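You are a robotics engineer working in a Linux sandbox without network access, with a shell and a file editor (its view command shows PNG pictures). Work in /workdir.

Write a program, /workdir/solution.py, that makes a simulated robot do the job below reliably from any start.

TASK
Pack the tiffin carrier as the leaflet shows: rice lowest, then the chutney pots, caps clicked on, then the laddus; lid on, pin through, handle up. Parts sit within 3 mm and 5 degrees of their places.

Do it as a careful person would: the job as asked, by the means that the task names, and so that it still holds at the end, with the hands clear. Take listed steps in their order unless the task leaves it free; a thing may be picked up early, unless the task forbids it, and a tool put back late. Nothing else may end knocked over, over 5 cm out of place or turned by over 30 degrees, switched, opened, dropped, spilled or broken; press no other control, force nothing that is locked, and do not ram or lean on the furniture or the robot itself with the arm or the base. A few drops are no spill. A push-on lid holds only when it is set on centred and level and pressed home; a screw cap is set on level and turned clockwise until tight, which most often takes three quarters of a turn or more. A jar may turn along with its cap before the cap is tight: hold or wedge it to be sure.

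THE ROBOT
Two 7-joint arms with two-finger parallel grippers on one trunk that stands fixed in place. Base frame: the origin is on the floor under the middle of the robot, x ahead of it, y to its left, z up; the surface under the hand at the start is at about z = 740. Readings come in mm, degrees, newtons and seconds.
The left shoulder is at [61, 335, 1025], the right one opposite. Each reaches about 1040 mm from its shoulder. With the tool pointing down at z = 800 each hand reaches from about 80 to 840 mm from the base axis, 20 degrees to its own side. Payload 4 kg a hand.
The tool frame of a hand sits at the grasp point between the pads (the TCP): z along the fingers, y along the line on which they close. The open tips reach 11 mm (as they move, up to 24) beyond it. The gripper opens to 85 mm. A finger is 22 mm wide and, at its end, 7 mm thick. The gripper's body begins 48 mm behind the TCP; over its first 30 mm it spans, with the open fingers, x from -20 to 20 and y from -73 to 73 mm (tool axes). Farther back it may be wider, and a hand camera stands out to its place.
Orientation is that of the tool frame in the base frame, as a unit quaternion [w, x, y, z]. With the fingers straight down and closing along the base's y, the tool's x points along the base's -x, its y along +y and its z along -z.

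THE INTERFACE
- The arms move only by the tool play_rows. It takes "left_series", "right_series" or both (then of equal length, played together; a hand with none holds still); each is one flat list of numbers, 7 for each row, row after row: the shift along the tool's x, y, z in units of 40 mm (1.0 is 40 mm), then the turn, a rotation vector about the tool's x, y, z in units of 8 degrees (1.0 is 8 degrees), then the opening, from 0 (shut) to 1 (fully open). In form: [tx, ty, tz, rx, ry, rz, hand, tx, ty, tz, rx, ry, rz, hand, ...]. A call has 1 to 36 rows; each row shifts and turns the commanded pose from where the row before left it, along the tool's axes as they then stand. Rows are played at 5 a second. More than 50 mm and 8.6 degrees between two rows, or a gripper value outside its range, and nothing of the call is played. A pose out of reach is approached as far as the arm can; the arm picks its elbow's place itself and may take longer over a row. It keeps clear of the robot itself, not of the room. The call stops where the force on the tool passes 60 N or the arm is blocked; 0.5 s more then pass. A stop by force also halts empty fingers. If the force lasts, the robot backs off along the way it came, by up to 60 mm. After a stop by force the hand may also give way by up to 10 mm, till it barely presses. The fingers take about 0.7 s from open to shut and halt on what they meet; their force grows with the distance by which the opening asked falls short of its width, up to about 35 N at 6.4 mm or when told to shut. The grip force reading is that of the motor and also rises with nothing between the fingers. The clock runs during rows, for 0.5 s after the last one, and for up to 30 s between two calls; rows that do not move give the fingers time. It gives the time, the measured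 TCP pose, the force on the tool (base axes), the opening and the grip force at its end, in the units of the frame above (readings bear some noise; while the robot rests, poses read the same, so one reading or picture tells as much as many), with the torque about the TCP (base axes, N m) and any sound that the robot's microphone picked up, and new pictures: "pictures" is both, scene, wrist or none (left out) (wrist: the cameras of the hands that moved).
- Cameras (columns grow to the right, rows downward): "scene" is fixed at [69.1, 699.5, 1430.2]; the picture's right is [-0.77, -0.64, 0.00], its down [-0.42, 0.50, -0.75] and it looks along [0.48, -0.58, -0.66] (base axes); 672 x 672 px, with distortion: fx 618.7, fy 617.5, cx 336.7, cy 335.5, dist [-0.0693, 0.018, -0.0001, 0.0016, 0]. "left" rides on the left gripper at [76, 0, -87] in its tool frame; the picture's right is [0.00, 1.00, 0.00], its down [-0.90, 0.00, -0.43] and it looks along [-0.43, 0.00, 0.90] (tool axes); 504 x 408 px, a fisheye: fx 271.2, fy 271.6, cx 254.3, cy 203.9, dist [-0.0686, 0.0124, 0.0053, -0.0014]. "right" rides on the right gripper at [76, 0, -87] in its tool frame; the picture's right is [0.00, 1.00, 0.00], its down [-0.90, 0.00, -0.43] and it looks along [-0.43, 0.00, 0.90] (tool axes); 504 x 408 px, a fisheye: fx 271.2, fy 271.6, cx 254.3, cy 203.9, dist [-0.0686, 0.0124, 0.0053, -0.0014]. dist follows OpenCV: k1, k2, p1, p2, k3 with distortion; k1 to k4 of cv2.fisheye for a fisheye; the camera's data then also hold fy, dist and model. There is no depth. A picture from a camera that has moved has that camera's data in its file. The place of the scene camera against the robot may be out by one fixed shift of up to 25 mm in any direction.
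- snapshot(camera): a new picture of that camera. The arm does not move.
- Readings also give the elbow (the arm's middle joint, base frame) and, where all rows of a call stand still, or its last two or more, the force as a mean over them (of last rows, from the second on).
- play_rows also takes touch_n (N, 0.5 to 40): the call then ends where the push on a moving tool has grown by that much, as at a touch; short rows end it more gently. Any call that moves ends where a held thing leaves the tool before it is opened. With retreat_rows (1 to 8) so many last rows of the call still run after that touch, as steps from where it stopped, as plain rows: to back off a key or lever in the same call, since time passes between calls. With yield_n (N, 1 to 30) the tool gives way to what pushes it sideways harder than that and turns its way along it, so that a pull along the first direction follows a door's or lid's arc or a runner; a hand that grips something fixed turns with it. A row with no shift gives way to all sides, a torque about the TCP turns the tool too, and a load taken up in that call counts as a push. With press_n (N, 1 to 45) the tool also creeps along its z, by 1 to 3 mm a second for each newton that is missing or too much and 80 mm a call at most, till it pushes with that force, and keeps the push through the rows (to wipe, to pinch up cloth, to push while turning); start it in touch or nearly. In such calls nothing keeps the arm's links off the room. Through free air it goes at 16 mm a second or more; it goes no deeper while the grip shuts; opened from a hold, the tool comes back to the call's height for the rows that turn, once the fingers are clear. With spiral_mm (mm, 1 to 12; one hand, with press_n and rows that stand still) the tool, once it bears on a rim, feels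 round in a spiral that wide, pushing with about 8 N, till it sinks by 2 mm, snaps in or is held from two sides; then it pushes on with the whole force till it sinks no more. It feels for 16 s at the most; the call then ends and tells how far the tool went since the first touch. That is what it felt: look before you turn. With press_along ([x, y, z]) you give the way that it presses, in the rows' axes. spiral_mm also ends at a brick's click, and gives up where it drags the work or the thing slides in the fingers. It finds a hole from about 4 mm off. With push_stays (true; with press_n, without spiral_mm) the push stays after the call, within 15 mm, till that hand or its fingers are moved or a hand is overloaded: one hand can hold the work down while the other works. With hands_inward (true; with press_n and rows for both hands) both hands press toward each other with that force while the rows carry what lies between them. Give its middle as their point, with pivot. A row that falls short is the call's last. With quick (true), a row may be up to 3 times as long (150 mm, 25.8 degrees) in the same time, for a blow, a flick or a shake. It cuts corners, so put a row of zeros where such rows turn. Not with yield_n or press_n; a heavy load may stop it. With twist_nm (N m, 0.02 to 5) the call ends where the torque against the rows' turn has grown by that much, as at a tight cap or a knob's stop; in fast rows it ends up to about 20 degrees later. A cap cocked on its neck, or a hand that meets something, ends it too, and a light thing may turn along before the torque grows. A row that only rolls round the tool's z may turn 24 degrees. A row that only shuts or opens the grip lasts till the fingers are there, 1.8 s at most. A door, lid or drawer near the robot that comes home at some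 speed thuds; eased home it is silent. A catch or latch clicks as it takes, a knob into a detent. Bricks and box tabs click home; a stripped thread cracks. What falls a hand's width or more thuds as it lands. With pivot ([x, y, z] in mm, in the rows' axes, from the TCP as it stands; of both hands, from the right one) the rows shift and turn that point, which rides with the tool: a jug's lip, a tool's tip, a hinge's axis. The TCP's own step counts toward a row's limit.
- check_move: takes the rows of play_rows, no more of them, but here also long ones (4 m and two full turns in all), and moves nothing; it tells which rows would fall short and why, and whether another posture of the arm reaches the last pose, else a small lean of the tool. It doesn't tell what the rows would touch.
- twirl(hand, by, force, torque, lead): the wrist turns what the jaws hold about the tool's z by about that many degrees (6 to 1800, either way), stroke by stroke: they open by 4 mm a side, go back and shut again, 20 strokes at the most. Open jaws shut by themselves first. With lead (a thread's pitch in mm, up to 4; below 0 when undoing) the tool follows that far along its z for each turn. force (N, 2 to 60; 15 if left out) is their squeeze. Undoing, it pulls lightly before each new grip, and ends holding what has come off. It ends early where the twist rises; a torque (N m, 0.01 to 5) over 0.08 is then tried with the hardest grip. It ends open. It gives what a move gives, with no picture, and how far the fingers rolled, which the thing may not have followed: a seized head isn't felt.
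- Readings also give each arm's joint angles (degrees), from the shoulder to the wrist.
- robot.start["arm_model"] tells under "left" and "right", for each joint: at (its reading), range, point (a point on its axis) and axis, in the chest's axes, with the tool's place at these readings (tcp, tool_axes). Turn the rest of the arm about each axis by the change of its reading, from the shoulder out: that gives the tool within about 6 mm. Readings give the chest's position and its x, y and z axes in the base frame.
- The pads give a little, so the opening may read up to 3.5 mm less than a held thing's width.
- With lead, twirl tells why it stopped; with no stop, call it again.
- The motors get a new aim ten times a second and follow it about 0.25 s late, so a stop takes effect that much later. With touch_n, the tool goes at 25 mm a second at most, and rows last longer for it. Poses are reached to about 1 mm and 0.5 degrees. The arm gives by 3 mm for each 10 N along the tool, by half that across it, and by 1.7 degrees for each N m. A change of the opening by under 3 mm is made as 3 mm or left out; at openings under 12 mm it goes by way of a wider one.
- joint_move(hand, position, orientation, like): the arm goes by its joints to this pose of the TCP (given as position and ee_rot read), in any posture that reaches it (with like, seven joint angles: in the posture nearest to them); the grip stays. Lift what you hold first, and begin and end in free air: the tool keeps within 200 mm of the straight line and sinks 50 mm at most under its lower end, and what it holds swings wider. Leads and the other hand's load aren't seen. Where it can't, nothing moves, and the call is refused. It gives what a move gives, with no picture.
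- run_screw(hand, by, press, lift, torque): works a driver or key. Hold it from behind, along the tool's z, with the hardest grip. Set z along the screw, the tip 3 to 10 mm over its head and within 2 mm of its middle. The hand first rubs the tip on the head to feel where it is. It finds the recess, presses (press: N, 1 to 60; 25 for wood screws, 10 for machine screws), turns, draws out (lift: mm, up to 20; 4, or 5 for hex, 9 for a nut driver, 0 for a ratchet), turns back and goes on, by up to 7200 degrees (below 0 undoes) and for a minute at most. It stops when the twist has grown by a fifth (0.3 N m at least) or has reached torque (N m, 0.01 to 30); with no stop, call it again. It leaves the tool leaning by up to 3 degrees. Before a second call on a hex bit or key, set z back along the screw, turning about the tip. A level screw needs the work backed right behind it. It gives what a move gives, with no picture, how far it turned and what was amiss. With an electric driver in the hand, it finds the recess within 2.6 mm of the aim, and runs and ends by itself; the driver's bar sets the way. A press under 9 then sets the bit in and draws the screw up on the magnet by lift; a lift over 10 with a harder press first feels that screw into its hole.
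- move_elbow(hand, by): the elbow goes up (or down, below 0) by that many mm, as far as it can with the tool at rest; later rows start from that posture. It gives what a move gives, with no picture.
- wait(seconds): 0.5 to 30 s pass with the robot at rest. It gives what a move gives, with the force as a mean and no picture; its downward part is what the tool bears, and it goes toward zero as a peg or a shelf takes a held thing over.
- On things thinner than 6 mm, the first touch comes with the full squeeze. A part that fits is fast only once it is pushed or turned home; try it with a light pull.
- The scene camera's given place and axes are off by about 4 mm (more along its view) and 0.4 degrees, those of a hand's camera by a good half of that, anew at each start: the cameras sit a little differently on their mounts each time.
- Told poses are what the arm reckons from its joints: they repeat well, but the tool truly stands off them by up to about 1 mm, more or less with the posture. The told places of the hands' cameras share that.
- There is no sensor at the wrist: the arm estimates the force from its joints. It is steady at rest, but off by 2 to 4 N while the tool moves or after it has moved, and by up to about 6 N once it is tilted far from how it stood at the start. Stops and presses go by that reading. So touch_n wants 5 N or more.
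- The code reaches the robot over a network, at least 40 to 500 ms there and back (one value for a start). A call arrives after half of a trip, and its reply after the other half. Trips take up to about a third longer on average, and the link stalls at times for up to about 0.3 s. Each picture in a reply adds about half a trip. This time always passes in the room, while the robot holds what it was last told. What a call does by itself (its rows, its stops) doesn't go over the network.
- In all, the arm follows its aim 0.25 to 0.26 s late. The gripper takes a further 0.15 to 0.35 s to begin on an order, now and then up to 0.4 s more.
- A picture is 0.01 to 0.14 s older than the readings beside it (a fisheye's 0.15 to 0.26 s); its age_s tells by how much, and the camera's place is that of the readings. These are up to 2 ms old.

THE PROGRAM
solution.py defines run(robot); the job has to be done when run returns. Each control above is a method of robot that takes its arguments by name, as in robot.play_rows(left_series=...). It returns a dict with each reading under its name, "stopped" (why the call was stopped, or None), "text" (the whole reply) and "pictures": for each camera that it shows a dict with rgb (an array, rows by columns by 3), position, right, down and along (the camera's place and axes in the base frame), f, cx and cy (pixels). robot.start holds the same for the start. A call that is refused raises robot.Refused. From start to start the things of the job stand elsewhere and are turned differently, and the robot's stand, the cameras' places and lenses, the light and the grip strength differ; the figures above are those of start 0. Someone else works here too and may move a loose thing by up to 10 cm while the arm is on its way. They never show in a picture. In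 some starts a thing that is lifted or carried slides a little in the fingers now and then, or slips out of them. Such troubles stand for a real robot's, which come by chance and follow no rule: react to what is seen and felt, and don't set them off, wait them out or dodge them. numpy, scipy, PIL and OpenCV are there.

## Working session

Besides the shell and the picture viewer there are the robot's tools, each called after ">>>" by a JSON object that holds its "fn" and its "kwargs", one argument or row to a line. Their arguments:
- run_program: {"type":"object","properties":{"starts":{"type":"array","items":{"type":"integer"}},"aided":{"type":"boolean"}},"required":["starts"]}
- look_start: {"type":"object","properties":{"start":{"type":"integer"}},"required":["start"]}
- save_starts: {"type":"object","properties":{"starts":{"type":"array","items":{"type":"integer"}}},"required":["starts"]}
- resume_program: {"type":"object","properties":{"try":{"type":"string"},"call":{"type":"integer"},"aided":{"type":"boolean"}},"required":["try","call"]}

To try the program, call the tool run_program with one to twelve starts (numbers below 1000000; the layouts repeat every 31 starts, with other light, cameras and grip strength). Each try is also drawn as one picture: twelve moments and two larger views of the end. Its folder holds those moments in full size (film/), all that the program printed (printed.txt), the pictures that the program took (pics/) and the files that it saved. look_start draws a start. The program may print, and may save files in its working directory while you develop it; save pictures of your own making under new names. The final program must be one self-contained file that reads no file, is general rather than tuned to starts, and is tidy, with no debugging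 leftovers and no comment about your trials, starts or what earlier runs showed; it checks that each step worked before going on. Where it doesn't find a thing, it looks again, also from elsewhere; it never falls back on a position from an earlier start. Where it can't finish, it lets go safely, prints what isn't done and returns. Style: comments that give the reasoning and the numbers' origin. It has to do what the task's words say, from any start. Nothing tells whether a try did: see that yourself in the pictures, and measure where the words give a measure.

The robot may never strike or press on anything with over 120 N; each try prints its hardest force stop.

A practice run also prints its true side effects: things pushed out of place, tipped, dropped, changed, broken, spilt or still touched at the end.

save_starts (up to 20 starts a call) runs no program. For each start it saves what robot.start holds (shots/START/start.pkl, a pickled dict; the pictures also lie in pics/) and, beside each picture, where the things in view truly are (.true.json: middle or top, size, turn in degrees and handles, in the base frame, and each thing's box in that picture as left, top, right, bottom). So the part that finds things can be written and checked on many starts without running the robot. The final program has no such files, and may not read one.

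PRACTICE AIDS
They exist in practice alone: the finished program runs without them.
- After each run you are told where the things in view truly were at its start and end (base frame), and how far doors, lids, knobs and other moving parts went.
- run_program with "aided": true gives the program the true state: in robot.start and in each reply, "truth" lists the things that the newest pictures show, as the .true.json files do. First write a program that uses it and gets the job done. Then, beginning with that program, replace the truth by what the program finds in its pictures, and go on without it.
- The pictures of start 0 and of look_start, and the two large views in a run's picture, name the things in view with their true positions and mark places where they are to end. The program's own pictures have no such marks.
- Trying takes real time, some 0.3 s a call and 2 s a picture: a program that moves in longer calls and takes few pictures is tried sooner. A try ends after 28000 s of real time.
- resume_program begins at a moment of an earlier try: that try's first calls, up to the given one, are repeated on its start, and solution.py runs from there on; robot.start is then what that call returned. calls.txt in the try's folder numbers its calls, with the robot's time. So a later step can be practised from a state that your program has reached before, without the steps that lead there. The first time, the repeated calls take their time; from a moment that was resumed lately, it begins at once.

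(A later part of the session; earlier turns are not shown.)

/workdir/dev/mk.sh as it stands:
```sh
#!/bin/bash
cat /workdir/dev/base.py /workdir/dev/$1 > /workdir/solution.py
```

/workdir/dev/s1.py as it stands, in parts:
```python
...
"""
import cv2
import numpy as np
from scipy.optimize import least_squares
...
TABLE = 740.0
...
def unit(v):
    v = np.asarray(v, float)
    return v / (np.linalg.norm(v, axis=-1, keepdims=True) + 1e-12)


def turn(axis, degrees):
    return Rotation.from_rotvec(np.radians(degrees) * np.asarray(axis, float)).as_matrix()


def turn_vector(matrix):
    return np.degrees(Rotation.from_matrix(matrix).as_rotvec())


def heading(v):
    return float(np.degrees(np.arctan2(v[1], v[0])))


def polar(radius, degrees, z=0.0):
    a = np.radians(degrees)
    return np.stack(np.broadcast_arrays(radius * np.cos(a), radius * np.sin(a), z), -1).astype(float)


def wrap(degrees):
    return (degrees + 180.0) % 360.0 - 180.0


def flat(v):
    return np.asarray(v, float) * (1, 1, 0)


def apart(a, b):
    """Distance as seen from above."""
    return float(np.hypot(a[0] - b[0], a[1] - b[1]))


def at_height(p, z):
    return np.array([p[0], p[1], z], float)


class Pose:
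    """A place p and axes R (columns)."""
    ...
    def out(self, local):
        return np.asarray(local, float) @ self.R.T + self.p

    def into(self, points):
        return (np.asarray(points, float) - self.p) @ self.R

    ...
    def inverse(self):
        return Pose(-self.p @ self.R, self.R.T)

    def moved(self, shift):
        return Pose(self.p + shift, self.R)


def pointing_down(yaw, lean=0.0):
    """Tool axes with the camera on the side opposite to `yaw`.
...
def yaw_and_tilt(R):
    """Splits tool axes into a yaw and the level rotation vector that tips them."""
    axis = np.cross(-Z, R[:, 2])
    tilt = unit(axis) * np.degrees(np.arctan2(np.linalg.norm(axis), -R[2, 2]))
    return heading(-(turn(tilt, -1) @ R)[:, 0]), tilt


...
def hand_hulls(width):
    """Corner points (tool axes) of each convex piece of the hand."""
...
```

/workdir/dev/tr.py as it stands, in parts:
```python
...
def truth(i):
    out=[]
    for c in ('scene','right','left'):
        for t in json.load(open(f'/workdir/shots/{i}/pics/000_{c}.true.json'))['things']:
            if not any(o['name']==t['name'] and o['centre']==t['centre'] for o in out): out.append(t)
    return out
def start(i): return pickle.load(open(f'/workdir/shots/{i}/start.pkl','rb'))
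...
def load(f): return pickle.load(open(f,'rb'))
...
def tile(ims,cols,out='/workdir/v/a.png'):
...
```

```bash
cd /workdir
cat > dev/s2.py <<'E'
# -------------------------------------------------------------------- arms

UPPER_ARM, FOREARM, WRIST_TO_TCP = 420.8, 314.3, 309.2  # from the arm model's joint points
ROW_MM, ROW_DEGREES, FULL_OPENING = 40.0, 8.0, 85.0     # units of play_rows


class Arm:
    """One arm, moved along straight legs with its elbow up."""

    def __init__(self, rig, name):
        self.rig, self.name = rig, name
        self.side = 1 if name == "left" else -1
        chest = np.array(rig.reading["chest position"], float)
        self.shoulder = chest + np.array(rig.reading["arm_model"][name]["point"][1], float)
        self.aim = self.pose          # the commanded pose, which rows build on
        self.opening = FULL_OPENING   # the commanded opening
        self.mount_error = np.zeros(6)

    def read(self, what):
        return self.rig.reading[f"{self.name}_{what}"]

    @property
    def pose(self):
        w, x, y, z = self.read("ee_rot")
        return Pose(self.read("position"), Rotation.from_quat([x, y, z, w]).as_matrix())

    @property
    def width(self):
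        return float(self.read("grip_width"))

    def posture(self, pose):
        """Elbow-up posture: wrist's distance, its bearing, and the bends of joints 2, 4, 6, 7."""
        to_wrist = pose.p - WRIST_TO_TCP * pose.R[:, 2] - self.shoulder
        far = np.linalg.norm(to_wrist)
        d = np.clip(far, 150, UPPER_ARM + FOREARM - 1)
        lift = np.degrees(np.arccos((UPPER_ARM ** 2 + d * d - FOREARM ** 2) / (2 * UPPER_ARM * d)))
        pitch = np.degrees(np.arccos(to_wrist[2] / far)) - lift
        bearing = heading(to_wrist)
        upper = turn(Z, bearing) @ turn(Y, pitch) @ Z
        fore = unit(to_wrist * d / far - UPPER_ARM * upper)
        local = fore @ pose.R
        return dict(far=far, bearing=bearing, pitch=pitch,
                    elbow=np.degrees(np.arccos(np.clip(upper @ fore, -1, 1))),
                    wrist=np.degrees(np.arccos(np.clip(local[2], -1, 1))),
                    roll=-heading(local))

    def ease(self, pose):
        """Margin of a pose to the arm's limits, roughly in degrees; usable from 0 up."""
        q = self.posture(pose)
        return min((722 - q["far"]) / 2, (q["far"] - 300) / 2, 110 - q["wrist"], q["wrist"] - 18,
                   158 - abs(q["roll"]), 100 - abs(q["bearing"]))

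    def wound(self, pose, roll=None):
        """The pose's yaw, counted so that joint 7 needn't cross its stop.

        The stop lies where the camera points back along the forearm.
        """
        q = self.posture(pose)
        near = q["bearing"] + 180 + (-q["roll"] if roll is None else roll)
        return near + wrap(yaw_and_tilt(pose.R)[0] - near)

    def leg(self, a, b, step, yaws=None):
        """Poses from a (left out) to b, with a gentle start and end."""
        (yaw_a, tilt_a), (yaw_b, tilt_b) = yaw_and_tilt(a.R), yaw_and_tilt(b.R)
        yaw_a, yaw_b = yaws or (yaw_a, yaw_a + wrap(yaw_b - yaw_a))
        angle = np.hypot(yaw_b - yaw_a, np.linalg.norm(tilt_b - tilt_a))
        count = int(np.ceil(max(np.linalg.norm(b.p - a.p) / step, angle / 7.5, 1e-6)))
        shares = np.cumsum([0.5] + [1.0] * (count - 1) + [0.5]) / count
        return [Pose(a.p + s * (b.p - a.p), turn(tilt_a + s * (tilt_b - tilt_a), 1)
                     @ pointing_down(yaw_a + s * (yaw_b - yaw_a))) for s in shares]

    def legs(self, stops, step):
        """Poses from the commanded pose through the stops."""
        here = self.aim
        yaw = self.wound(here, -self.side * self.read("joint angles")[6])
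        poses = []
        for stop in stops:
            short = yaw + wrap(yaw_and_tilt(stop.R)[0] - yaw)
            new = short if abs(short - yaw) < 20 else self.wound(stop)
            poses += self.leg(here, stop, step, (yaw, new))
            here, yaw = stop, new
        return poses

    def play(self, poses, opening=None, still=0, **options):
        """Plays the poses, one a row. Returns why that was stopped, or None."""
        if opening is not None:
            self.opening = float(np.clip(opening, 0, FULL_OPENING))
        poses = list(poses)
        poses += [poses[-1] if poses else self.aim] * still
        while poses:
            part, poses, series = poses[:36], poses[36:], []
            for pose in part:
                step = self.aim.inverse() @ pose
                series += [*step.p / ROW_MM, *turn_vector(step.R) / ROW_DEGREES,
                           self.opening / FULL_OPENING]
                self.aim = pose
            reply = self.rig.call("play_rows", **{f"{self.name}_series": [float(v) for v in series]},
                                  **options)
            if reply["stopped"] or "commanded pose is now" in reply["text"]:
                self.aim = self.pose
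                return reply["stopped"] or "fell short"
        return None

    def move(self, *stops, step=45.0, **options):
        return self.play(self.legs(stops, step), **options)

    def grip(self, opening):
        self.play([], opening, still=3)
        return self.width

    def straighten(self, pose):
        """Goes to a pose in free air by the joints, into the plain elbow-up posture."""
        q = self.posture(pose)
        like = [-self.side * q["bearing"], q["pitch"], 0, q["elbow"], 0, q["wrist"], self.side * q["roll"]]
        x, y, z, w = Rotation.from_matrix(pose.R).as_quat()
        self.rig.call("joint_move", hand=self.name, position=[float(v) for v in pose.p],
                      orientation=[float(v) for v in (w, x, y, z)], like=[float(v) for v in like])
        self.aim = self.pose

    def look(self):
        """A picture from the hand's camera; the arm must have stood still for 0.3 s."""
        picture = self.rig.call("snapshot", camera=self.name)["pictures"][self.name]
        return View(picture, self.pose, self.width, self.mount_error)


class Rig:
    """The robot and its latest readings."""

    def __init__(self, robot):
        self.robot, self.reading = robot, dict(robot.start)
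        self.left, self.right = Arm(self, "left"), Arm(self, "right")
        self.arms = (self.right, self.left)

    def call(self, control, **arguments):
        reply = getattr(self.robot, control)(**arguments)
        self.reading.update(reply)
        return reply


E
cat > dev/s3.py <<'E'
# ----------------------------------------------------------------- cameras

class View:
    """A picture with its camera. `tool` and `width` are given for a hand's camera."""

    def __init__(self, picture, tool=None, width=None, mount_error=None):
        self.rgb, self.tool, self.width = np.asarray(picture["rgb"]), tool, width
        u, _, vt = np.linalg.svd(np.array([picture[k] for k in ("right", "down", "along")], float).T)
        self.told = self.camera = Pose(picture["position"], u @ vt)
        self.focal = np.array([picture["f"], picture.get("fy", picture["f"])], float)
        self.centre = np.array([picture["cx"], picture["cy"]], float)
        self.k = np.append(np.array(picture.get("dist", []), float), np.zeros(5))
        self.fisheye = picture.get("model") == "fisheye"
        if mount_error is not None:
            self.correct(mount_error)

    def correct(self, error):
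        """Puts the camera off its told pose by a shift and a turn in its own axes."""
        self.camera = self.told @ Pose(error[:3], turn(error[3:], 1))

    def _lens(self, t2):
        k = self.k
        if self.fisheye:
            return 1 + t2 * (k[0] + t2 * (k[1] + t2 * (k[2] + t2 * k[3])))
        return 1 + t2 * (k[0] + t2 * (k[1] + t2 * k[4]))  # p1 and p2 stay under a pixel

    def project(self, points):
        q = self.camera.into(points)
        r = np.hypot(q[..., 0], q[..., 1]) + 1e-9
        t = np.minimum(np.arctan2(r, q[..., 2]), 1.5 if self.fisheye else 0.9)
        t = t if self.fisheye else np.tan(t)
        return q[..., :2] * (t * self._lens(t * t) / r)[..., None] * self.focal + self.centre

    def rays(self, pixels):
        d = (np.asarray(pixels, float) - self.centre) / self.focal
        t = bent = np.linalg.norm(d, axis=-1) + 1e-12
        for _ in range(8):
            t = bent / self._lens(t * t)
        t = t if self.fisheye else np.arctan(t)
        return np.concatenate([d * (np.sin(t) / bent)[..., None], np.cos(t)[..., None]], -1) @ self.camera.R.T

    def hit(self, pixels, z):
        """Where the pixels' rays meet the level z."""
        d = self.rays(pixels)
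        return self.camera.p + d * ((z - self.camera.p[2]) / np.minimum(d[..., 2], -1e-3))[..., None]


E
cat > dev/mk2.sh <<'E'
#!/bin/bash
cd /workdir/dev; cat "$@" > /workdir/solution.py
E
chmod +x dev/mk2.sh
cat > dev/dbg.py <<'E'
import pickle
_call=Rig.call
_N=[0]
def _logged(self,control,**a):
    r=_call(self,control,**a); _N[0]+=1
    with open('log.txt','a') as f:
        f.write(f"#{_N[0]} {control} { {k:(v if not k.endswith('series') else len(v)//7) for k,v in a.items()} }\n{r['text']}\n")
    return r
Rig.call=_logged
_look=Arm.look
def _l(self):
    v=_look(self); v.tag=_N[0]
    p=dict(self.rig.reading['pictures'][self.name])
    pickle.dump(dict(pic=p,p=v.tool.p,R=v.tool.R,w=v.width,err=self.mount_error,hand=self.name,truth=self.rig.reading.get('truth')),open(f'v{_N[0]:03d}.pkl','wb'))
    return v
Arm.look=_l
E
cat > dev/e6.py <<'E'
def run(robot):
    rig=Rig(robot); T=robot.start['truth']
    for a in rig.arms:
        up=Pose(at_height(a.shoulder+polar(380,a.posture(a.pose)['bearing']),1130),a.pose.R)
        a.move(Pose(at_height(a.pose.p,max(1060,a.pose.p[2])),a.pose.R),up)
        b=a.side*35
        try: a.straighten(Pose(at_height(a.shoulder+polar(400,b),1130),pointing_down(b+180-a.side*90)))
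        except robot.Refused as e: print('refused',e)
        print(a.name,a.read('joint angles'))
    fr=np.array([t['centre'] for t in T if t['name']=='tiffin frame'][0])
    for a,names in((rig.left,('tiffin tier','rice tier','tiffin lid')),(rig.right,('laddu','chutney pot','blue pot cap'))):
        park=a.aim
        c=np.mean([t['centre'] for t in T if t['name'] in names],0); b=heading(c-a.shoulder); r=min(apart(c,a.shoulder),560)
        for rel in (90,180,270)[::a.side]:
            s=a.move(Pose(at_height(a.shoulder+polar(r,b),1060),pointing_down(b+rel)),still=2); a.look()
            print(a.name,s,a.read('joint angles'),{k:round(float(v)) for k,v in a.posture(a.pose).items()})
        if a.side<0:
            b=heading(fr-a.shoulder)
            for rel,r,z in ((270,-60,1020),(180,-110,1000),(90,-60,1020)):
                s=a.move(Pose(at_height(a.shoulder+polar(min(600,apart(fr,a.shoulder)+r),b),z),pointing_down(b+rel)),still=2); a.look()
        else: a.move(park)
E
dev/mk2.sh s1.py s2.py s3.py dbg.py e6.py
```

```text
(no output)
```

>>> {"fn": "run_program", "kwargs": {
  "starts": [0,4,25],
  "aided": true
}}

```text
start 0: the program ran to its end; ended at 51 s after 23 calls; force stops 0; side effects: none; picture: runs/009_start0/film.png
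truly, at the start (base frame, mm): tiffin frame middle [541.0, 25.0, 843.0], turned -68.0 degrees; rice tier middle [484.0, 221.0, 767.0], turned -100.0 degrees; tiffin tier middle [650.0, 235.0, 767.0], turned -90.0 degrees; tiffin tier middle [650.0, 405.0, 767.0], turned -90.0 degrees; chutney pot middle [433.0, -400.0, 755.0], turned -136.0 degrees; chutney pot middle [593.0, -144.0, 755.0], turned 180.0 degrees; chutney pot middle [602.0, -240.0, 755.0], turned -132.0 degrees; laddu middle [423.0, -117.0, 759.0], turned -32.0 degrees; laddu middle [511.0, -195.0, 759.0], turned 76.0 degrees; laddu middle [575.0, -357.0, 759.0], turned 78.0 degrees; laddu middle [503.0, -298.0, 759.0], turned 54.0 degrees; tiffin lid middle [469.0, 425.0, 755.0], turned -46.0 degrees; locking pin middle [832.0, -250.0, 746.0], turned 166.0 degrees; blue pot cap middle [694.0, -82.0, 745.0], turned 152.0 degrees; blue pot cap middle [378.0, 46.0, 745.0], turned 14.0 degrees; blue pot cap middle [426.0, -266.0, 745.0], turned 156.0 degrees
truly, at the end (base frame, mm): tiffin frame middle [541.0, 25.0, 843.0], turned -68.0 degrees; rice tier middle [484.0, 221.0, 767.0], turned -100.0 degrees; tiffin tier middle [650.0, 235.0, 767.0], turned -90.0 degrees; tiffin tier middle [650.0, 405.0, 767.0], turned -90.0 degrees; chutney pot middle [433.0, -400.0, 755.0], turned -136.0 degrees; chutney pot middle [593.0, -144.0, 755.0], turned 180.0 degrees; chutney pot middle [602.0, -240.0, 755.0], turned -132.0 degrees; laddu middle [423.0, -117.0, 759.0], turned -32.0 degrees; laddu middle [511.0, -195.0, 759.0], turned 76.0 degrees; laddu middle [575.0, -357.0, 759.0], turned 78.0 degrees; laddu middle [503.0, -298.0, 759.0], turned 54.0 degrees; tiffin lid middle [469.0, 425.0, 755.0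], turned -46.0 degrees; locking pin middle [832.0, -250.0, 746.0], turned 166.0 degrees; blue pot cap middle [694.0, -82.0, 745.0], turned 152.0 degrees; blue pot cap middle [378.0, 46.0, 745.0], turned 14.0 degrees; blue pot cap middle [426.0, -266.0, 745.0], turned 156.0 degrees
right [-36.9, 11.7, -1.2, 77.8, 0.3, 90.5, 90.6]
left [-35.2, 12.5, 0.9, 76.9, -0.3, 90.8, 91.1]
left None [-7.2, 27.7, -14.0, 68.4, 6.5, 84.5, 85.7] {'far': 608, 'bearing': -2, 'pitch': 27, 'elbow': 69, 'wrist': 84, 'roll': 90}
left None [3.8, 26.9, 4.8, 68.7, -2.1, 84.5, 2.5] {'far': 610, 'bearing': -2, 'pitch': 27, 'elbow': 69, 'wrist': 84, 'roll': 0}
left None [14.6, 27.4, 23.7, 69.5, -10.7, 85.0, -80.8] {'far': 608, 'bearing': -2, 'pitch': 27, 'elbow': 69, 'wrist': 84, 'roll': -90}
right None [0.6, 24.0, -23.0, 75.5, 9.2, 82.1, 82.7] {'far': 586, 'bearing': 16, 'pitch': 23, 'elbow': 75, 'wrist': 82, 'roll': -90}
right None [12.2, 22.3, -4.6, 76.0, 1.7, 81.6, -1.0] {'far': 586, 'bearing': 16, 'pitch': 23, 'elbow': 75, 'wrist': 82, 'roll': 0}
right None [23.9, 22.2, 13.1, 76.5, -4.8, 81.8, -85.3] {'far': 586, 'bearing': 16, 'pitch': 23, 'elbow': 75, 'wrist': 82, 'roll': 90}

start 4: the program ran to its end; ended at 55 s after 23 calls; force stops 0; side effects: none; picture: runs/009_start4/film.png
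truly, at the start (base frame, mm): tiffin frame middle [470.0, 34.0, 843.0], turned -100.0 degrees; rice tier middle [477.0, 229.0, 767.0], turned -76.0 degrees; tiffin tier middle [673.0, 127.0, 767.0], turned 12.0 degrees; tiffin tier middle [698.0, 347.0, 767.0], turned -68.0 degrees; chutney pot middle [469.0, -220.0, 755.0], turned -3.0 degrees; chutney pot middle [709.0, -442.0, 755.0], turned -41.0 degrees; chutney pot middle [432.0, -295.0, 755.0], turned -49.0 degrees; laddu middle [444.0, -134.0, 759.0], turned 54.0 degrees; laddu middle [541.0, -92.0, 759.0], turned -83.0 degrees; laddu middle [529.0, -364.0, 759.0], turned 42.0 degrees; laddu middle [614.0, -518.0, 759.0], turned -5.0 degrees; tiffin lid middle [470.0, 464.0, 755.0], turned -51.0 degrees; locking pin middle [807.0, -122.0, 746.0], turned -153.0 degrees; blue pot cap middle [729.0, -110.0, 745.0], turned 44.0 degrees; blue pot cap middle [519.0, -477.0, 745.0], turned 29.0 degrees; blue pot cap middle [762.0, -270.0, 745.0], turned -118.0 degrees
truly, at the end (base frame, mm): tiffin frame middle [534.0, 15.0, 843.0], turned -98.0 degrees; rice tier middle [477.0, 229.0, 767.0], turned -76.0 degrees; tiffin tier middle [673.0, 127.0, 767.0], turned 12.0 degrees; tiffin tier middle [698.0, 347.0, 767.0], turned -68.0 degrees; chutney pot middle [469.0, -220.0, 755.0], turned -3.0 degrees; chutney pot middle [709.0, -442.0, 755.0], turned -41.0 degrees; chutney pot middle [432.0, -295.0, 755.0], turned -49.0 degrees; laddu middle [444.0, -134.0, 759.0], turned 54.0 degrees; laddu middle [541.0, -92.0, 759.0], turned -83.0 degrees; laddu middle [529.0, -364.0, 759.0], turned 42.0 degrees; laddu middle [614.0, -518.0, 759.0], turned -5.0 degrees; tiffin lid middle [470.0, 464.0, 755.0], turned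 -51.0 degrees; locking pin middle [807.0, -122.0, 746.0], turned -153.0 degrees; blue pot cap middle [729.0, -110.0, 745.0], turned 44.0 degrees; blue pot cap middle [762.0, -270.0, 745.0], turned -118.0 degrees; tiffin handle middle [617.0, 4.0, 925.0], turned to -100.0 degrees (shut -100.0, open 0.0)
truly, parts that move: tiffin handle turns from -100 (shut) to 0 (open) degrees: -100 at the start, -100 to -100 on the way, -100 at the end
right [-33.2, 12.0, 1.8, 77.5, -0.5, 90.5, 89.8]
left [-34.2, 12.2, 2.4, 77.3, -0.7, 90.6, 91.6]
left None [-3.2, 30.7, -13.7, 63.6, 7.0, 86.7, 85.6] {'far': 626, 'bearing': -5, 'pitch': 30, 'elbow': 64, 'wrist': 86, 'roll': 90}
left None [7.0, 29.8, 5.4, 64.1, -2.5, 86.5, 2.8] {'far': 625, 'bearing': -5, 'pitch': 30, 'elbow': 64, 'wrist': 86, 'roll': 0}
left None [17.2, 30.6, 24.4, 64.6, -12.1, 87.5, -80.2] {'far': 627, 'bearing': -5, 'pitch': 30, 'elbow': 64, 'wrist': 87, 'roll': -90}
right None [-3.3, 29.6, -13.9, 65.4, 7.0, 85.9, 84.8] {'far': 616, 'bearing': 4, 'pitch': 28, 'elbow': 67, 'wrist': 85, 'roll': -90}
right None [7.0, 28.7, 5.2, 65.8, -2.4, 85.8, 1.8] {'far': 617, 'bearing': 4, 'pitch': 28, 'elbow': 67, 'wrist': 85, 'roll': 0}
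right None [17.7, 29.2, 24.2, 66.8, -11.4, 86.1, -81.4] {'far': 615, 'bearing': 4, 'pitch': 28, 'elbow': 67, 'wrist': 85, 'roll': 90}

start 25: the program ran to its end; ended at 64 s after 23 calls; force stops 0; side effects: none; picture: runs/009_start25/film.png
truly, at the start (base frame, mm): tiffin frame middle [493.0, -507.0, 843.0], turned 26.0 degrees; rice tier middle [539.0, -266.0, 767.0], turned -133.0 degrees; tiffin tier middle [664.0, -398.0, 767.0], turned -148.0 degrees; tiffin tier middle [837.0, -277.0, 767.0], turned -126.0 degrees; chutney pot middle [612.0, -609.0, 755.0], turned -1.0 degrees; chutney pot middle [148.0, -733.0, 755.0], turned 80.0 degrees; chutney pot middle [341.0, -428.0, 755.0], turned -167.0 degrees; laddu middle [295.0, -651.0, 759.0], turned 150.0 degrees; laddu middle [203.0, -678.0, 759.0], turned -140.0 degrees; laddu middle [561.0, -769.0, 759.0], turned -28.0 degrees; laddu middle [219.0, -793.0, 759.0], turned -172.0 degrees; tiffin lid middle [683.0, -145.0, 755.0], turned -142.0 degrees; locking pin middle [366.0, -698.0, 762.0], turned -128.0 degrees; blue pot cap middle [430.0, -365.0, 745.0], turned -77.0 degrees; blue pot cap middle [95.0, -666.0, 745.0], turned 169.0 degrees; blue pot cap middle [232.0, -553.0, 745.0], turned 119.0 degrees
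truly, at the end (base frame, mm): tiffin frame middle [493.0, -507.0, 843.0], turned 26.0 degrees; rice tier middle [539.0, -266.0, 767.0], turned -133.0 degrees; tiffin tier middle [664.0, -398.0, 767.0], turned -148.0 degrees; tiffin tier middle [837.0, -277.0, 767.0], turned -126.0 degrees; chutney pot middle [612.0, -609.0, 755.0], turned -1.0 degrees; chutney pot middle [148.0, -733.0, 755.0], turned 80.0 degrees; chutney pot middle [341.0, -428.0, 755.0], turned -167.0 degrees; laddu middle [295.0, -651.0, 759.0], turned 150.0 degrees; laddu middle [203.0, -678.0, 759.0], turned -140.0 degrees; laddu middle [561.0, -769.0, 759.0], turned -28.0 degrees; laddu middle [219.0, -793.0, 759.0], turned -172.0 degrees; tiffin lid middle [683.0, -145.0, 755.0], turned -142.0 degrees; locking pin middle [366.0, -698.0, 762.0], turned -128.0 degrees; blue pot cap middle [430.0, -365.0, 745.0], turned -77.0 degrees; blue pot cap middle [95.0, -666.0, 745.0], turned 169.0 degrees; blue pot cap middle [232.0, -553.0, 745.0], turned 119.0 degrees
right [-37.4, 11.4, -2.0, 78.2, 0.4, 90.4, 90.4]
left [-34.6, 12.6, 1.3, 76.8, -0.5, 90.8, 90.6]
left None [30.6, 38.8, -31.0, 53.5, 18.8, 92.0, 79.8] {'far': 656, 'bearing': -45, 'pitch': 36, 'elbow': 54, 'wrist': 90, 'roll': 90}
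left None [38.9, 36.5, -11.5, 53.6, 7.0, 90.8, -3.4] {'far': 657, 'bearing': -45, 'pitch': 36, 'elbow': 54, 'wrist': 91, 'roll': 0}
left None [47.5, 35.6, 7.7, 54.4, -4.4, 90.5, -86.7] {'far': 656, 'bearing': -45, 'pitch': 36, 'elbow': 54, 'wrist': 90, 'roll': -90}
right None [-46.1, 11.1, 4.3, 91.4, -0.8, 77.4, 92.0] {'far': 520, 'bearing': -49, 'pitch': 11, 'elbow': 91, 'wrist': 77, 'roll': -90}
right None [-36.7, 11.3, 16.0, 91.5, -3.3, 77.7, 4.6] {'far': 521, 'bearing': -49, 'pitch': 12, 'elbow': 91, 'wrist': 77, 'roll': 0}
right None [-26.8, 11.7, 28.3, 91.8, -5.6, 78.0, -82.6] {'far': 521, 'bearing': -49, 'pitch': 12, 'elbow': 91, 'wrist': 78, 'roll': 90}
```

```bash
cd /workdir; cat > dev/ld.py <<'E'
import sys,glob,pickle,os; sys.path.insert(0,'/workdir/dev')
from tr import *
def use(g,*files):
    for f in files: exec(compile(open('/workdir/dev/'+f).read(),f,'exec'),g)
def getview(g,f,err=True):
    d=pickle.load(open(f,'rb')); v=g['View'](d['pic'],g['Pose'](d['p'],d['R']),d['w'],d['err'] if err else None); v.hand=d['hand']; v.truth=d.get('truth'); v.file=f; return v
def getviews(g,run,err=True): return [getview(g,f,err) for f in sorted(glob.glob(f'/workdir/runs/{run}/v*.pkl'))]
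def bgr(v,s=1): 
    im=np.ascontiguousarray(v.rgb[...,::-1]); im=cv2.resize(im,None,fx=s,fy=s,interpolation=cv2.INTER_CUBIC if s>=1 else cv2.INTER_AREA)
    cv2.putText(im,os.path.basename(getattr(v,'file','')),(3,12),0,.45,(0,255,255)); return im
def dots(im,v,P,s=1,col=(0,0,255),r=0):
    for x,y in (v.project(P).reshape(-1,2)+.5)*s-.5:
        if abs(x)<5000 and abs(y)<5000: cv2.circle(im,(int(round(x)),int(round(y))),r,col,-1)
E
python3 -c "
import sys; sys.path.insert(0,'dev')
from ld import *
use(globals(),'s1.py','s3.py')
V=getviews(globals(),'009_start4')
for v in V: print(v.hand,v.tool.into(v.told.p).round(2),turn_vector(v.tool.R.T@v.told.R).round(2))
ims=[]
for v in V[3:]:
    im=bgr(v); dots(im,v,np.array([470,34,746])+polar(71,np.arange(0,360,5)))
    for h in hand_hulls(v.width): cv2.polylines(im,[cv2.convexHull(v.project(v.tool.out(h)).astype(np.int32))],True,(0,255,0)) if v is V[3] and h[:,2].max()>-78 else 0
    ims.append(im)
tile(ims,3)
"; grep -n "#1[5-9]\|#2\|sound\|_force" runs/009_start4/log.txt | grep -v "left_\|finger" | tail -18
```

```text
left [ 7.472e+01 -3.000e-02 -8.728e+01] [-19.97 -20.07  88.5 ]
left [ 76.14  -1.14 -87.31] [-20.03 -20.04  88.43]
left [ 76.83   0.14 -87.43] [-20.07 -19.87  88.51]
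right [ 74.63  -0.13 -87.71] [-19.97 -20.    88.42]
right [ 75.52   0.83 -87.56] [-19.92 -19.93  88.46]
right [ 76.15   0.25 -87.47] [-19.91 -20.03  88.42]
right [ 75.34  -0.34 -87.66] [-19.98 -20.1   88.44]
right [ 75.34   0.21 -87.19] [-20.11 -19.95  88.45]
right [ 75.99   0.61 -87.74] [-19.84 -19.99  88.38]
121:right_force: [-0.4, 1.3, -0.5]
146:right_force: [-0.8, 1.2, -0.6]
170:right_force: [-0.4, 0.2, 0.0]
192:right_force: [0.0, 0.2, 0.7]
217:right_force: [0.7, 0.3, 0.1]
227:#15 snapshot {'camera': 'right'}
229:#16 play_rows {'right_series': 15}
242:right_force: [-0.2, 0.5, -0.8]
252:#17 snapshot {'camera': 'right'}
254:#18 play_rows {'right_series': 33}
267:right_force: [0.9, -1.3, -0.3]
277:#19 snapshot {'camera': 'right'}
279:#20 play_rows {'right_series': 15}
292:right_force: [0.4, -0.8, -0.3]
302:#21 snapshot {'camera': 'right'}
304:#22 play_rows {'right_series': 15}
317:right_force: [-0.8, -1.6, -0.4]
327:#23 snapshot {'camera': 'right'}
```

View /workdir/v/a.png

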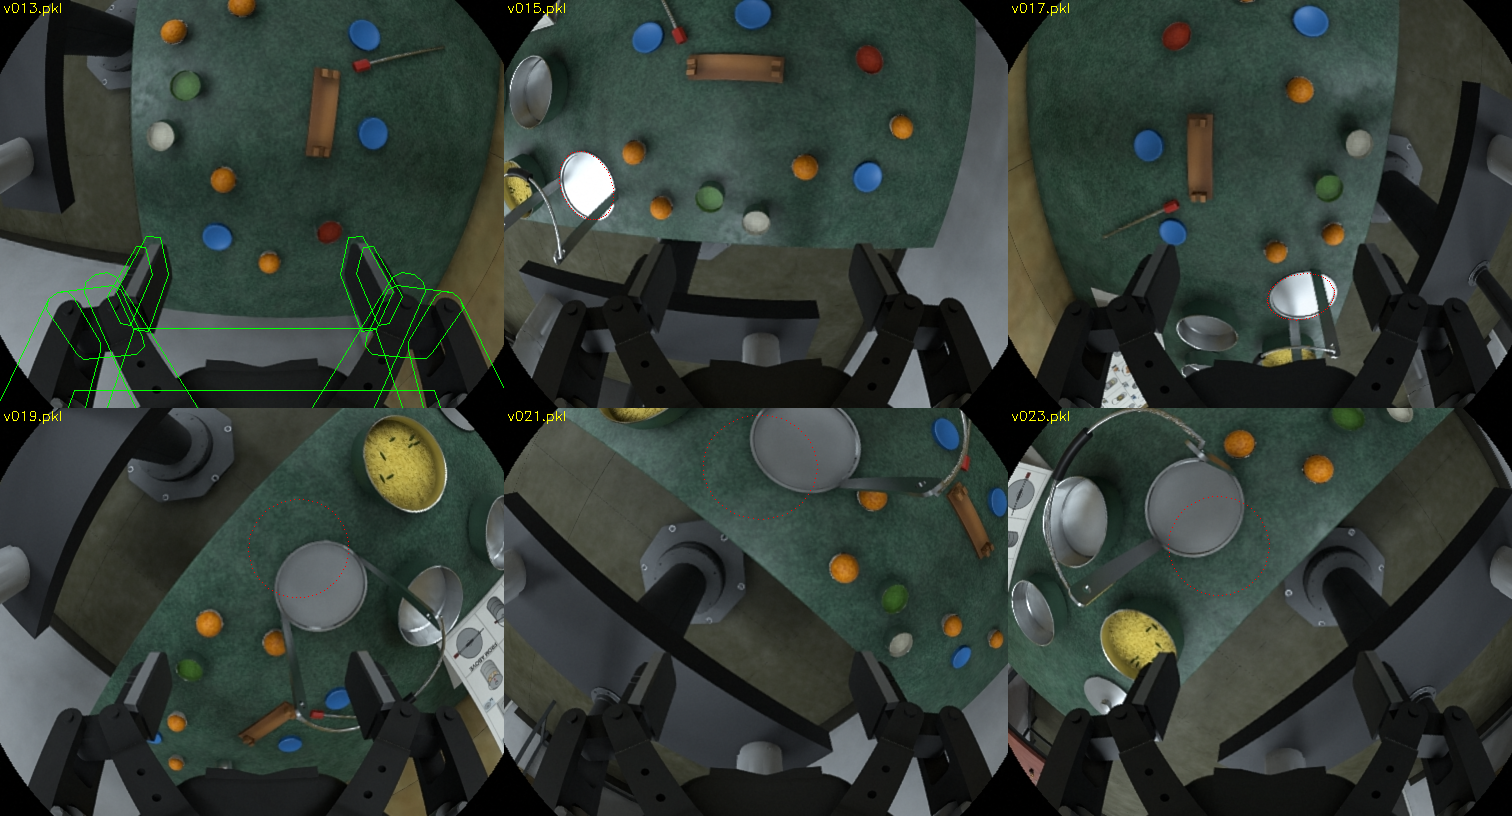

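```bash
cd /workdir
cat >> dev/s3.py <<'E'
    @cached_property
    def shown(self):
        """1 where the picture shows the room, 0 on the hand and outside the lens's circle."""
        rows, columns = self.rgb.shape[:2]
        mask = np.ones((rows, columns), np.uint8)
        if self.tool is not None:
            v, u = np.mgrid[:rows, :columns]
            mask[np.hypot(u - columns / 2, v - rows / 2) > 0.545 * columns] = 0
            mask[int(0.86 * rows):] = 0  # the palm
            for hull in hand_hulls(self.width):
                if hull[:, 2].max() > -47:
                    outline = cv2.convexHull(np.int32(np.round(self.project(self.tool.out(hull)))))
                    cv2.fillConvexPoly(mask, outline, 0)
        return cv2.erode(mask, np.ones((3, 3), np.uint8)).astype(np.float32)

    @cached_property
    def tones(self):
        """Per pixel log(R/G), log(B/G) and log(G), less those of the table's green.

        Taking the table as the zero removes the light's and the camera's cast.
        """
        logs = np.log(cv2.GaussianBlur(self.rgb.astype(np.float32), (0, 0), 0.6) + 6)
        tones = np.dstack([logs[..., 0] - logs[..., 1], logs[..., 2] - logs[..., 1], logs[..., 1]])
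        sample = tones[(self.shown > 0) & (tones[..., 2] > 3.3)][::5]
        zero = np.array([-0.33, -0.19, 4.3])  # the table under white light
        for radius in (0.2, 0.12, 0.08, 0.08):
            near = sample[np.hypot(*(sample[:, :2] - zero[:2]).T) < radius]
            if len(near) > 200:
                zero = np.median(near, 0)
        return (tones - zero).astype(np.float32)

    def sample(self, image, points):
        """The image's values at the points' pixels; 0 outside."""
        pixels = np.float32(self.project(points))
        shape = pixels.shape[:-1]
        pixels = pixels.reshape(-1, shape[-1], 2)
        return cv2.remap(image, pixels, None, cv2.INTER_LINEAR).reshape(shape + image.shape[2:])


def level_grid(middle, half, step, z):
    """Points of a level square, indexed [x, y]."""
    a = np.arange(-half, half + step / 2, step)
    return np.stack(np.broadcast_arrays(middle[0] + a[:, None], middle[1] + a[None, :], z), -1)


def calibrate(views):
    """Finds how a hand's camera sits off its told pose, or returns None.

    The table's mottling must lie at the same place from every side, so
    patches of it are matched between the views.
    """
    step, half, reach = 1.25, 16, 9
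    grid = level_grid(np.mean([v.tool.p for v in views], 0), 300, step, TABLE)
    maps = []
    for v in views:
        tones = v.sample(v.tones, grid)
        plain = (np.hypot(tones[..., 0], tones[..., 1]) < 0.17) & (v.sample(v.shown, grid) > 0.99)
        grain = cv2.GaussianBlur(tones[..., 2], (0, 0), 0.9) - cv2.GaussianBlur(tones[..., 2], (0, 0), 4)
        maps.append((grain, cv2.blur(np.float32(plain), (2 * half + 9,) * 2) > 0.99))
    pairs = []
    for a, b in combinations(range(len(views)), 2):
        matches = []
        spots = range(half + reach, len(grid) - half - reach - 1, half)
        for i, j in product(spots, spots):
            if not (maps[a][1][i, j] and maps[b][1][i, j]):
                continue
            wide = half + reach
            fit = cv2.matchTemplate(maps[b][0][i - wide:i + wide + 1, j - wide:j + wide + 1],
                                    maps[a][0][i - half:i + half + 1, j - half:j + half + 1],
                                    cv2.TM_CCOEFF_NORMED)
            k, m = np.unravel_index(fit.argmax(), fit.shape)
            if fit[k, m] > 0.45 and 0 < k < 2 * reach and 0 < m < 2 * reach:
                shift = (k - reach + vertex(*fit[k - 1:k + 2, m]), m - reach + vertex(*fit[k, m - 1:m + 2]), 0)
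                matches.append((views[a].project(grid[i, j]), views[b].project(grid[i, j] + step * np.array(shift))))
        if len(matches) >= 8:
            pairs.append((views[a], views[b], np.array(matches)))
    if len(pairs) < 2:
        return None

    def misfit(error):
        for v in views:
            v.correct(error)
        gaps = [(a.hit(m[:, 0], TABLE) - b.hit(m[:, 1], TABLE))[:, :2].ravel() for a, b, m in pairs]
        # The mounts are out by some 2 mm and 0.25 degrees; that settles what the table leaves open.
        return np.concatenate(gaps + [error[:3] / 2, error[3:] / 0.25])

    fit = least_squares(misfit, np.zeros(6), loss="soft_l1", f_scale=0.5)
    misfit(fit.x)
    calibrate.info = ([len(m) for _, _, m in pairs], np.median(np.abs(fit.fun)))
    return fit.x


def vertex(before, at, after):
    """Where the parabola through three samples peaks, from the middle one."""
    return np.clip(0.5 * (before - after) / np.minimum(before - 2 * at + after, -1e-9), -1, 1)


E
python3 - <<'E'
s=open('/workdir/dev/s1.py').read()
s=s.replace('import cv2\n','from functools import cached_property\nfrom itertools import combinations, product\n\nimport cv2\n',1)
open('/workdir/dev/s1.py','w').write(s)
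s=open('/workdir/dev/s3.py').read()
s=s.replace('[..., None]\n\n\n    @cached','[..., None]\n\n    @cached')
open('/workdir/dev/s3.py','w').write(s)
E
cat > dev/t1.py <<'E'
import sys; sys.path.insert(0,'dev')
from ld import *
use(globals(),'s1.py','s3.py')
np.set_printoptions(suppress=True,precision=2,linewidth=150)
def cent(v,t):
    z=751 if 'cap' in t['name'] else 759.5
    g=level_grid(t['centre'],36,.5,z); T=v.sample(v.tones,g)
    if (v.sample(v.shown,g)<1).any(): return None
    m=(T[...,1]>0.3)&(T[...,0]<0.1) if 'cap' in t['name'] else (T[...,1]<-0.45)
    if m.sum()<3000 or apart(v.camera.p,t['centre'])>200: return None
    c=g[m].mean(0)
    if 'cap' in t['name']: c=v.hit(v.project(c),746)
    return (c-t['centre'])[:2]
for st in (0,4,25):
  for mode in ('cam','tool'):
    V=getviews(globals(),f'009_start{st}')
    for h,vs in (('left',V[:3]),('right',V[3:6]),('right6',V[3:])):
        if mode=='tool':
            for v in vs: v.told=Pose(v.tool.out([75.7,0,-87.4]),v.told.R)
        for v in vs: v.correct(np.zeros(6))
        e=calibrate(vs); print(st,mode,h,e,calibrate.info if h!='right6' else calibrate.info[1],end=' ')
        E=[c for v in vs for t in truth(st) if t['name'] in('blue pot cap','laddu') for c in [cent(v,t)] if c is not None]
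        print(len(E),np.mean(E,0),np.std(E,0)) if len(E)>2 else print()
E
time python3 dev/t1.py
```

```text
0 cam left [-0.2   2.06  0.34  0.1   0.02  0.02] ([46, 17, 39], np.float64(0.16069800169628934)) 
0 cam right [ 0.99 -1.96  0.05 -0.08 -0.06  0.  ] ([123, 89, 75], np.float64(0.2770310222446142)) 14 [ 0.65 -2.09] [0.6  0.57]
0 cam right6 [ 2.06 -1.22 -0.09  0.01 -0.26  0.14] 0.2975630831892886 21 [ 0.42 -2.  ] [0.61 0.8 ]
0 tool left [-0.14  1.89  0.36  0.07  0.01  0.01] ([47, 17, 40], np.float64(0.13773689708415304)) 
0 tool right [ 1.   -1.83  0.2  -0.06 -0.07 -0.  ] ([122, 89, 74], np.float64(0.26854248970272465)) 14 [ 0.7  -1.47] [0.56 0.56]
0 tool right6 [ 2.06 -1.05 -0.12  0.02 -0.27  0.18] 0.25832388340440104 22 [ 0.46 -1.33] [0.59 0.84]
4 cam left [ 2.05 -1.63 -0.19  0.15  0.09  0.01] ([101, 76, 91], np.float64(0.14161061489056692)) 
4 cam right [ -0.99 -12.45  44.05  -0.29  -0.05  -0.07] ([182, 167, 160], np.float64(0.12753075758651278)) 5 [-3.75  0.24] [10.42  8.85]
4 cam right6 [-0.21  0.41  0.89 -0.12 -0.3   0.36] 0.2494303622947598 11 [-0.82 -1.73] [1.03 1.35]
4 tool left [ 2.18 -1.9  -0.06  0.14  0.08 -0.01] ([101, 74, 90], np.float64(0.16026046216629197)) 
4 tool right [-1.21 -0.97  1.39 -0.31 -0.04 -0.08] ([186, 173, 161], np.float64(0.12975517627600652)) 6 [-1.15 -0.51] [1.01 0.65]
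4 tool right6 [ 0.14  0.14  1.29 -0.17 -0.33  0.3 ] 0.19107714449386748 11 [-0.77 -1.03] [1.06 1.44]
25 cam left [-0.79  1.95  0.34 -0.03 -0.04 -0.01] ([20, 12], np.float64(0.2584868338821593)) 
25 cam right [-0.95  1.52  0.28  0.01 -0.02  0.03] ([172, 182, 109], np.float64(0.11974624226274955)) 10 [-0.62  1.18] [0.33 0.46]
25 cam right6 [-1.45  1.96 -2.03 -0.01  0.07 -0.11] 0.16440765293671689 14 [-0.53  0.27] [1.38 1.84]
25 tool left [-0.17  1.88  0.32 -0.03 -0.1  -0.04] ([23, 10], np.float64(0.24170944836204455)) 
25 tool right [-1.05  1.    0.49 -0.04 -0.01 -0.01] ([172, 182, 111], np.float64(0.13609819773756726)) 10 [-0.24  0.63] [0.37 0.45]
25 tool right6 [-1.58  2.17 -2.3   0.01  0.08 -0.08] 0.16865568135921194 14 [-0.32 -0.23] [1.45 1.83]
real	0m8.555s
user	0m9.215s
sys	0m0.332s
```

```bash
cd /workdir
cat > dev/e7.py <<'E'
def tru(rig):
    r=rig.call('snapshot',camera='scene'); return r['truth']
def rep(rig,names,fr):
    for t in tru(rig):
        if t['name'] in names and apart(t['centre'],fr.p)<130: print('   ',t['name'],fr.into(t['centre']).round(1),t['foot_top_z'],'tilt',t.get('tilt'),t.get('yaw'))
def extra(rig):
    return [l for l in rig.reading['text'].split('\n') if not l.startswith(('left_','right_','clock','chest','left j','right j'))]
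def st(a,tag,s=None): print(tag,s,a.pose.p.round(1),'F',a.read('force'),'w',a.width,'gf',a.read('finger_force'),extra(a.rig))
def home(rig):
    for a in rig.arms:
        up=Pose(at_height(a.shoulder+polar(380,a.posture(a.pose)['bearing']),1130),a.pose.R)
        a.move(Pose(at_height(a.pose.p,max(1060,a.pose.p[2])),a.pose.R),up)
        b=a.side*35
        a.straighten(Pose(at_height(a.shoulder+polar(400,b),1130),pointing_down(b+180-a.side*90))); a.park=a.aim
def getframe(rig):
    f=[t for t in tru(rig) if t['name']=='tiffin frame'][0]
    return Pose(at_height(f['centre'],TABLE),turn(Z,f['yaw']))
def up(p,z): return Pose(at_height(p.p,z),p.R)
def tier(rig,a,c,fr,foot):
    b=heading(a.shoulder-c)
    g=Pose(at_height(c,TABLE+55-26+24)+polar(68.3,b),pointing_down(b+90))
    a.move(up(a.aim,1020),up(g,1020),up(g,880),opening=26,still=2); a.look()
    s=a.move(g,touch_n=8); st(a,'down',s); a.grip(0); st(a,'grip'); a.look()
    a.move(up(g,900),step=20,still=3); st(a,'lift'); a.look()
    fy=heading(fr.R[:,0])
    t=Pose(fr.out([0,-68.3,foot+53]),pointing_down(fy))
    a.move(up(g,1010),up(t,1010),step=30,still=2); a.look()
    for t_ in tru(rig):
        if 'tier' in t_['name'] and t_['centre'][2]>900: print('in hand',fr.into(t_['centre']).round(1),t_['tilt'],t_['foot_top_z']); off=flat(np.array(t_['centre'])-getframe(rig).p)
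    t=t.moved(-off)
    a.move(t.moved(Z*15),step=15,still=2); a.look()
    s=a.move(t.moved(-Z*6),step=2,touch_n=6); st(a,'set',s); rep(rig,('rice tier','tiffin tier','tiffin frame'),fr)
    a.grip(18); a.move(up(t,1010),still=2); a.look(); rep(rig,('rice tier','tiffin tier','tiffin frame'),fr)
def run(robot):
    rig=Rig(robot); T=robot.start['truth']; home(rig)
    fr=getframe(rig); g=lambda n:[np.array(t['centre']) for t in T if t['name']==n]
    tier(rig,rig.left,g('rice tier')[0],fr,2)
    tier(rig,rig.left,g('tiffin tier')[0],getframe(rig),53)
    rig.left.move(rig.left.park)
E
dev/mk2.sh s1.py s2.py s3.py dbg.py e7.py
```

```text
(no output)
```

>>> {"fn": "run_program", "kwargs": {
  "starts": [1],
  "aided": true
}}

```text
start 1: the program ran to its end; ended at 82 s after 45 calls; force stops 0; side effects: none; picture: runs/010_start1/film.png
truly, at the start (base frame, mm): tiffin frame middle [573.0, -39.0, 843.0], turned -93.0 degrees; rice tier middle [515.0, 140.0, 767.0], turned 180.0 degrees; tiffin tier middle [769.0, 151.0, 767.0], turned -77.0 degrees; tiffin tier middle [704.0, 408.0, 767.0], turned -95.0 degrees; chutney pot middle [447.0, -38.0, 755.0], turned -170.0 degrees; chutney pot middle [567.0, -329.0, 755.0], turned 81.0 degrees; chutney pot middle [524.0, -451.0, 755.0], turned 95.0 degrees; laddu middle [725.0, -98.0, 759.0], turned 90.0 degrees; laddu middle [670.0, -533.0, 759.0], turned -157.0 degrees; laddu middle [523.0, -168.0, 759.0], turned -15.0 degrees; laddu middle [740.0, -433.0, 759.0], turned -172.0 degrees; tiffin lid middle [502.0, 398.0, 755.0], turned -149.0 degrees; locking pin middle [747.0, -317.0, 746.0], turned 42.0 degrees; blue pot cap middle [608.0, -172.0, 745.0], turned -42.0 degrees; blue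 pot cap middle [510.0, -249.0, 745.0], turned -107.0 degrees; blue pot cap middle [427.0, -416.0, 745.0], turned 75.0 degrees
truly, at the end (base frame, mm): tiffin frame middle [573.0, -39.0, 843.0], turned -93.0 degrees; rice tier middle [573.0, -40.0, 770.0], turned -160.0 degrees; tiffin tier middle [573.0, -40.0, 820.0], turned -65.0 degrees; tiffin tier middle [704.0, 408.0, 767.0], turned -95.0 degrees; chutney pot middle [447.0, -38.0, 755.0], turned -170.0 degrees; chutney pot middle [567.0, -329.0, 755.0], turned 81.0 degrees; chutney pot middle [524.0, -451.0, 755.0], turned 95.0 degrees; laddu middle [725.0, -98.0, 759.0], turned 90.0 degrees; laddu middle [670.0, -533.0, 759.0], turned -157.0 degrees; laddu middle [523.0, -168.0, 759.0], turned -15.0 degrees; laddu middle [740.0, -433.0, 759.0], turned -172.0 degrees; tiffin lid middle [502.0, 398.0, 755.0], turned -149.0 degrees; locking pin middle [747.0, -317.0, 746.0], turned 42.0 degrees; blue pot cap middle [608.0, -172.0, 745.0], turned -42.0 degrees; blue pot cap middle [510.0, -249.0, 745.0], turned -107.0 degrees; blue pot cap middle [427.0, -416.0, 745.0], turned 75.0 degrees
truly, parts that move: tiffin handle turns from -100 (shut) to 0 (open) degrees: -100 at the start, -100 to -100 on the way, -100 at the end
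down None [451.8 167.4 794.2] F [-1.1, 0.0, 3.6] w 25.6 gf 0.1 []
grip None [450.9 167.3 794.7] F [-1.7, 1.0, 6.3] w 3.2 gf 30.0 []
lift None [451.4 167.4 899.6] F [0.7, -1.0, -5.2] w 3.2 gf 29.4 []
in hand [ -0.9  -1.1 240. ] 1 [952.0, 1009.0]
set stopped in row 9 (left hand): the force on the tool changed by as much as was asked; the commanded pose now lies on the row's line, as far along as the tool got [505.6 -36.4 797.8] F [0.4, 1.0, -2.8] w 3.2 gf 30.0 ["stopped in row 9 (left hand): the force on the tool changed by as much as was asked; the commanded pose now lies on the row's line, as far along as the tool got"]
    tiffin frame [  0.   0. 103.] [740.0, 947.0] tilt 0 -93.0
    rice tier [ 1.   0.1 31. ] [743.0, 798.0] tilt 0 -160.0
    tiffin frame [  0.   0. 103.] [740.0, 947.0] tilt 0 -93.0
    rice tier [ 1.   0.1 31. ] [743.0, 798.0] tilt 0 -160.0
down None [702.6 168.2 791.3] F [-0.4, -1.4, -2.6] w 26.0 gf 0.1 []
grip None [702.6 168.2 791.5] F [-0.3, -1.2, -2.6] w 4.0 gf 30.0 []
lift None [702.4 168.7 897.8] F [-0.6, -1.6, -4.8] w 3.6 gf 30.3 []
in hand [-1.00e+00 -1.00e-01  2.45e+02] 0 [957.0, 1013.0]
set stopped in row 12 (left hand): the force on the tool changed by as much as was asked; the commanded pose now lies on the row's line, as far along as the tool got [504.8 -36.5 844.7] F [-0.1, -0.6, -0.8] w 3.6 gf 30.0 ["stopped in row 12 (left hand): the force on the tool changed by as much as was asked; the commanded pose now lies on the row's line, as far along as the tool got"]
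    tiffin frame [  0.   0. 103.] [740.0, 947.0] tilt 0 -93.0
    rice tier [ 1.   0.1 30. ] [743.0, 798.0] tilt 0 -160.0
    tiffin tier [ 1.   0.1 80. ] [793.0, 848.0] tilt 0 -65.0
    tiffin frame [  0.   0. 103.] [740.0, 947.0] tilt 0 -93.0
    rice tier [ 1.   0.1 30. ] [743.0, 798.0] tilt 0 -160.0
    tiffin tier [ 1.   0.1 80. ] [793.0, 848.0] tilt 0 -65.0
```

```bash
cd /workdir
python3 -c "
import sys; sys.path.insert(0,'dev')
from ld import *
use(globals(),'s1.py','s3.py')
V=getviews(globals(),'010_start1'); print(len(V))
tile([bgr(V[i]) for i in (0,2,3,4,5,9,10,11)],4)
"; cat runs/010_start1/calls.txt | tail -2
```

```text
12
44 77.3 s snapshot
45 82.2 s play_rows
```

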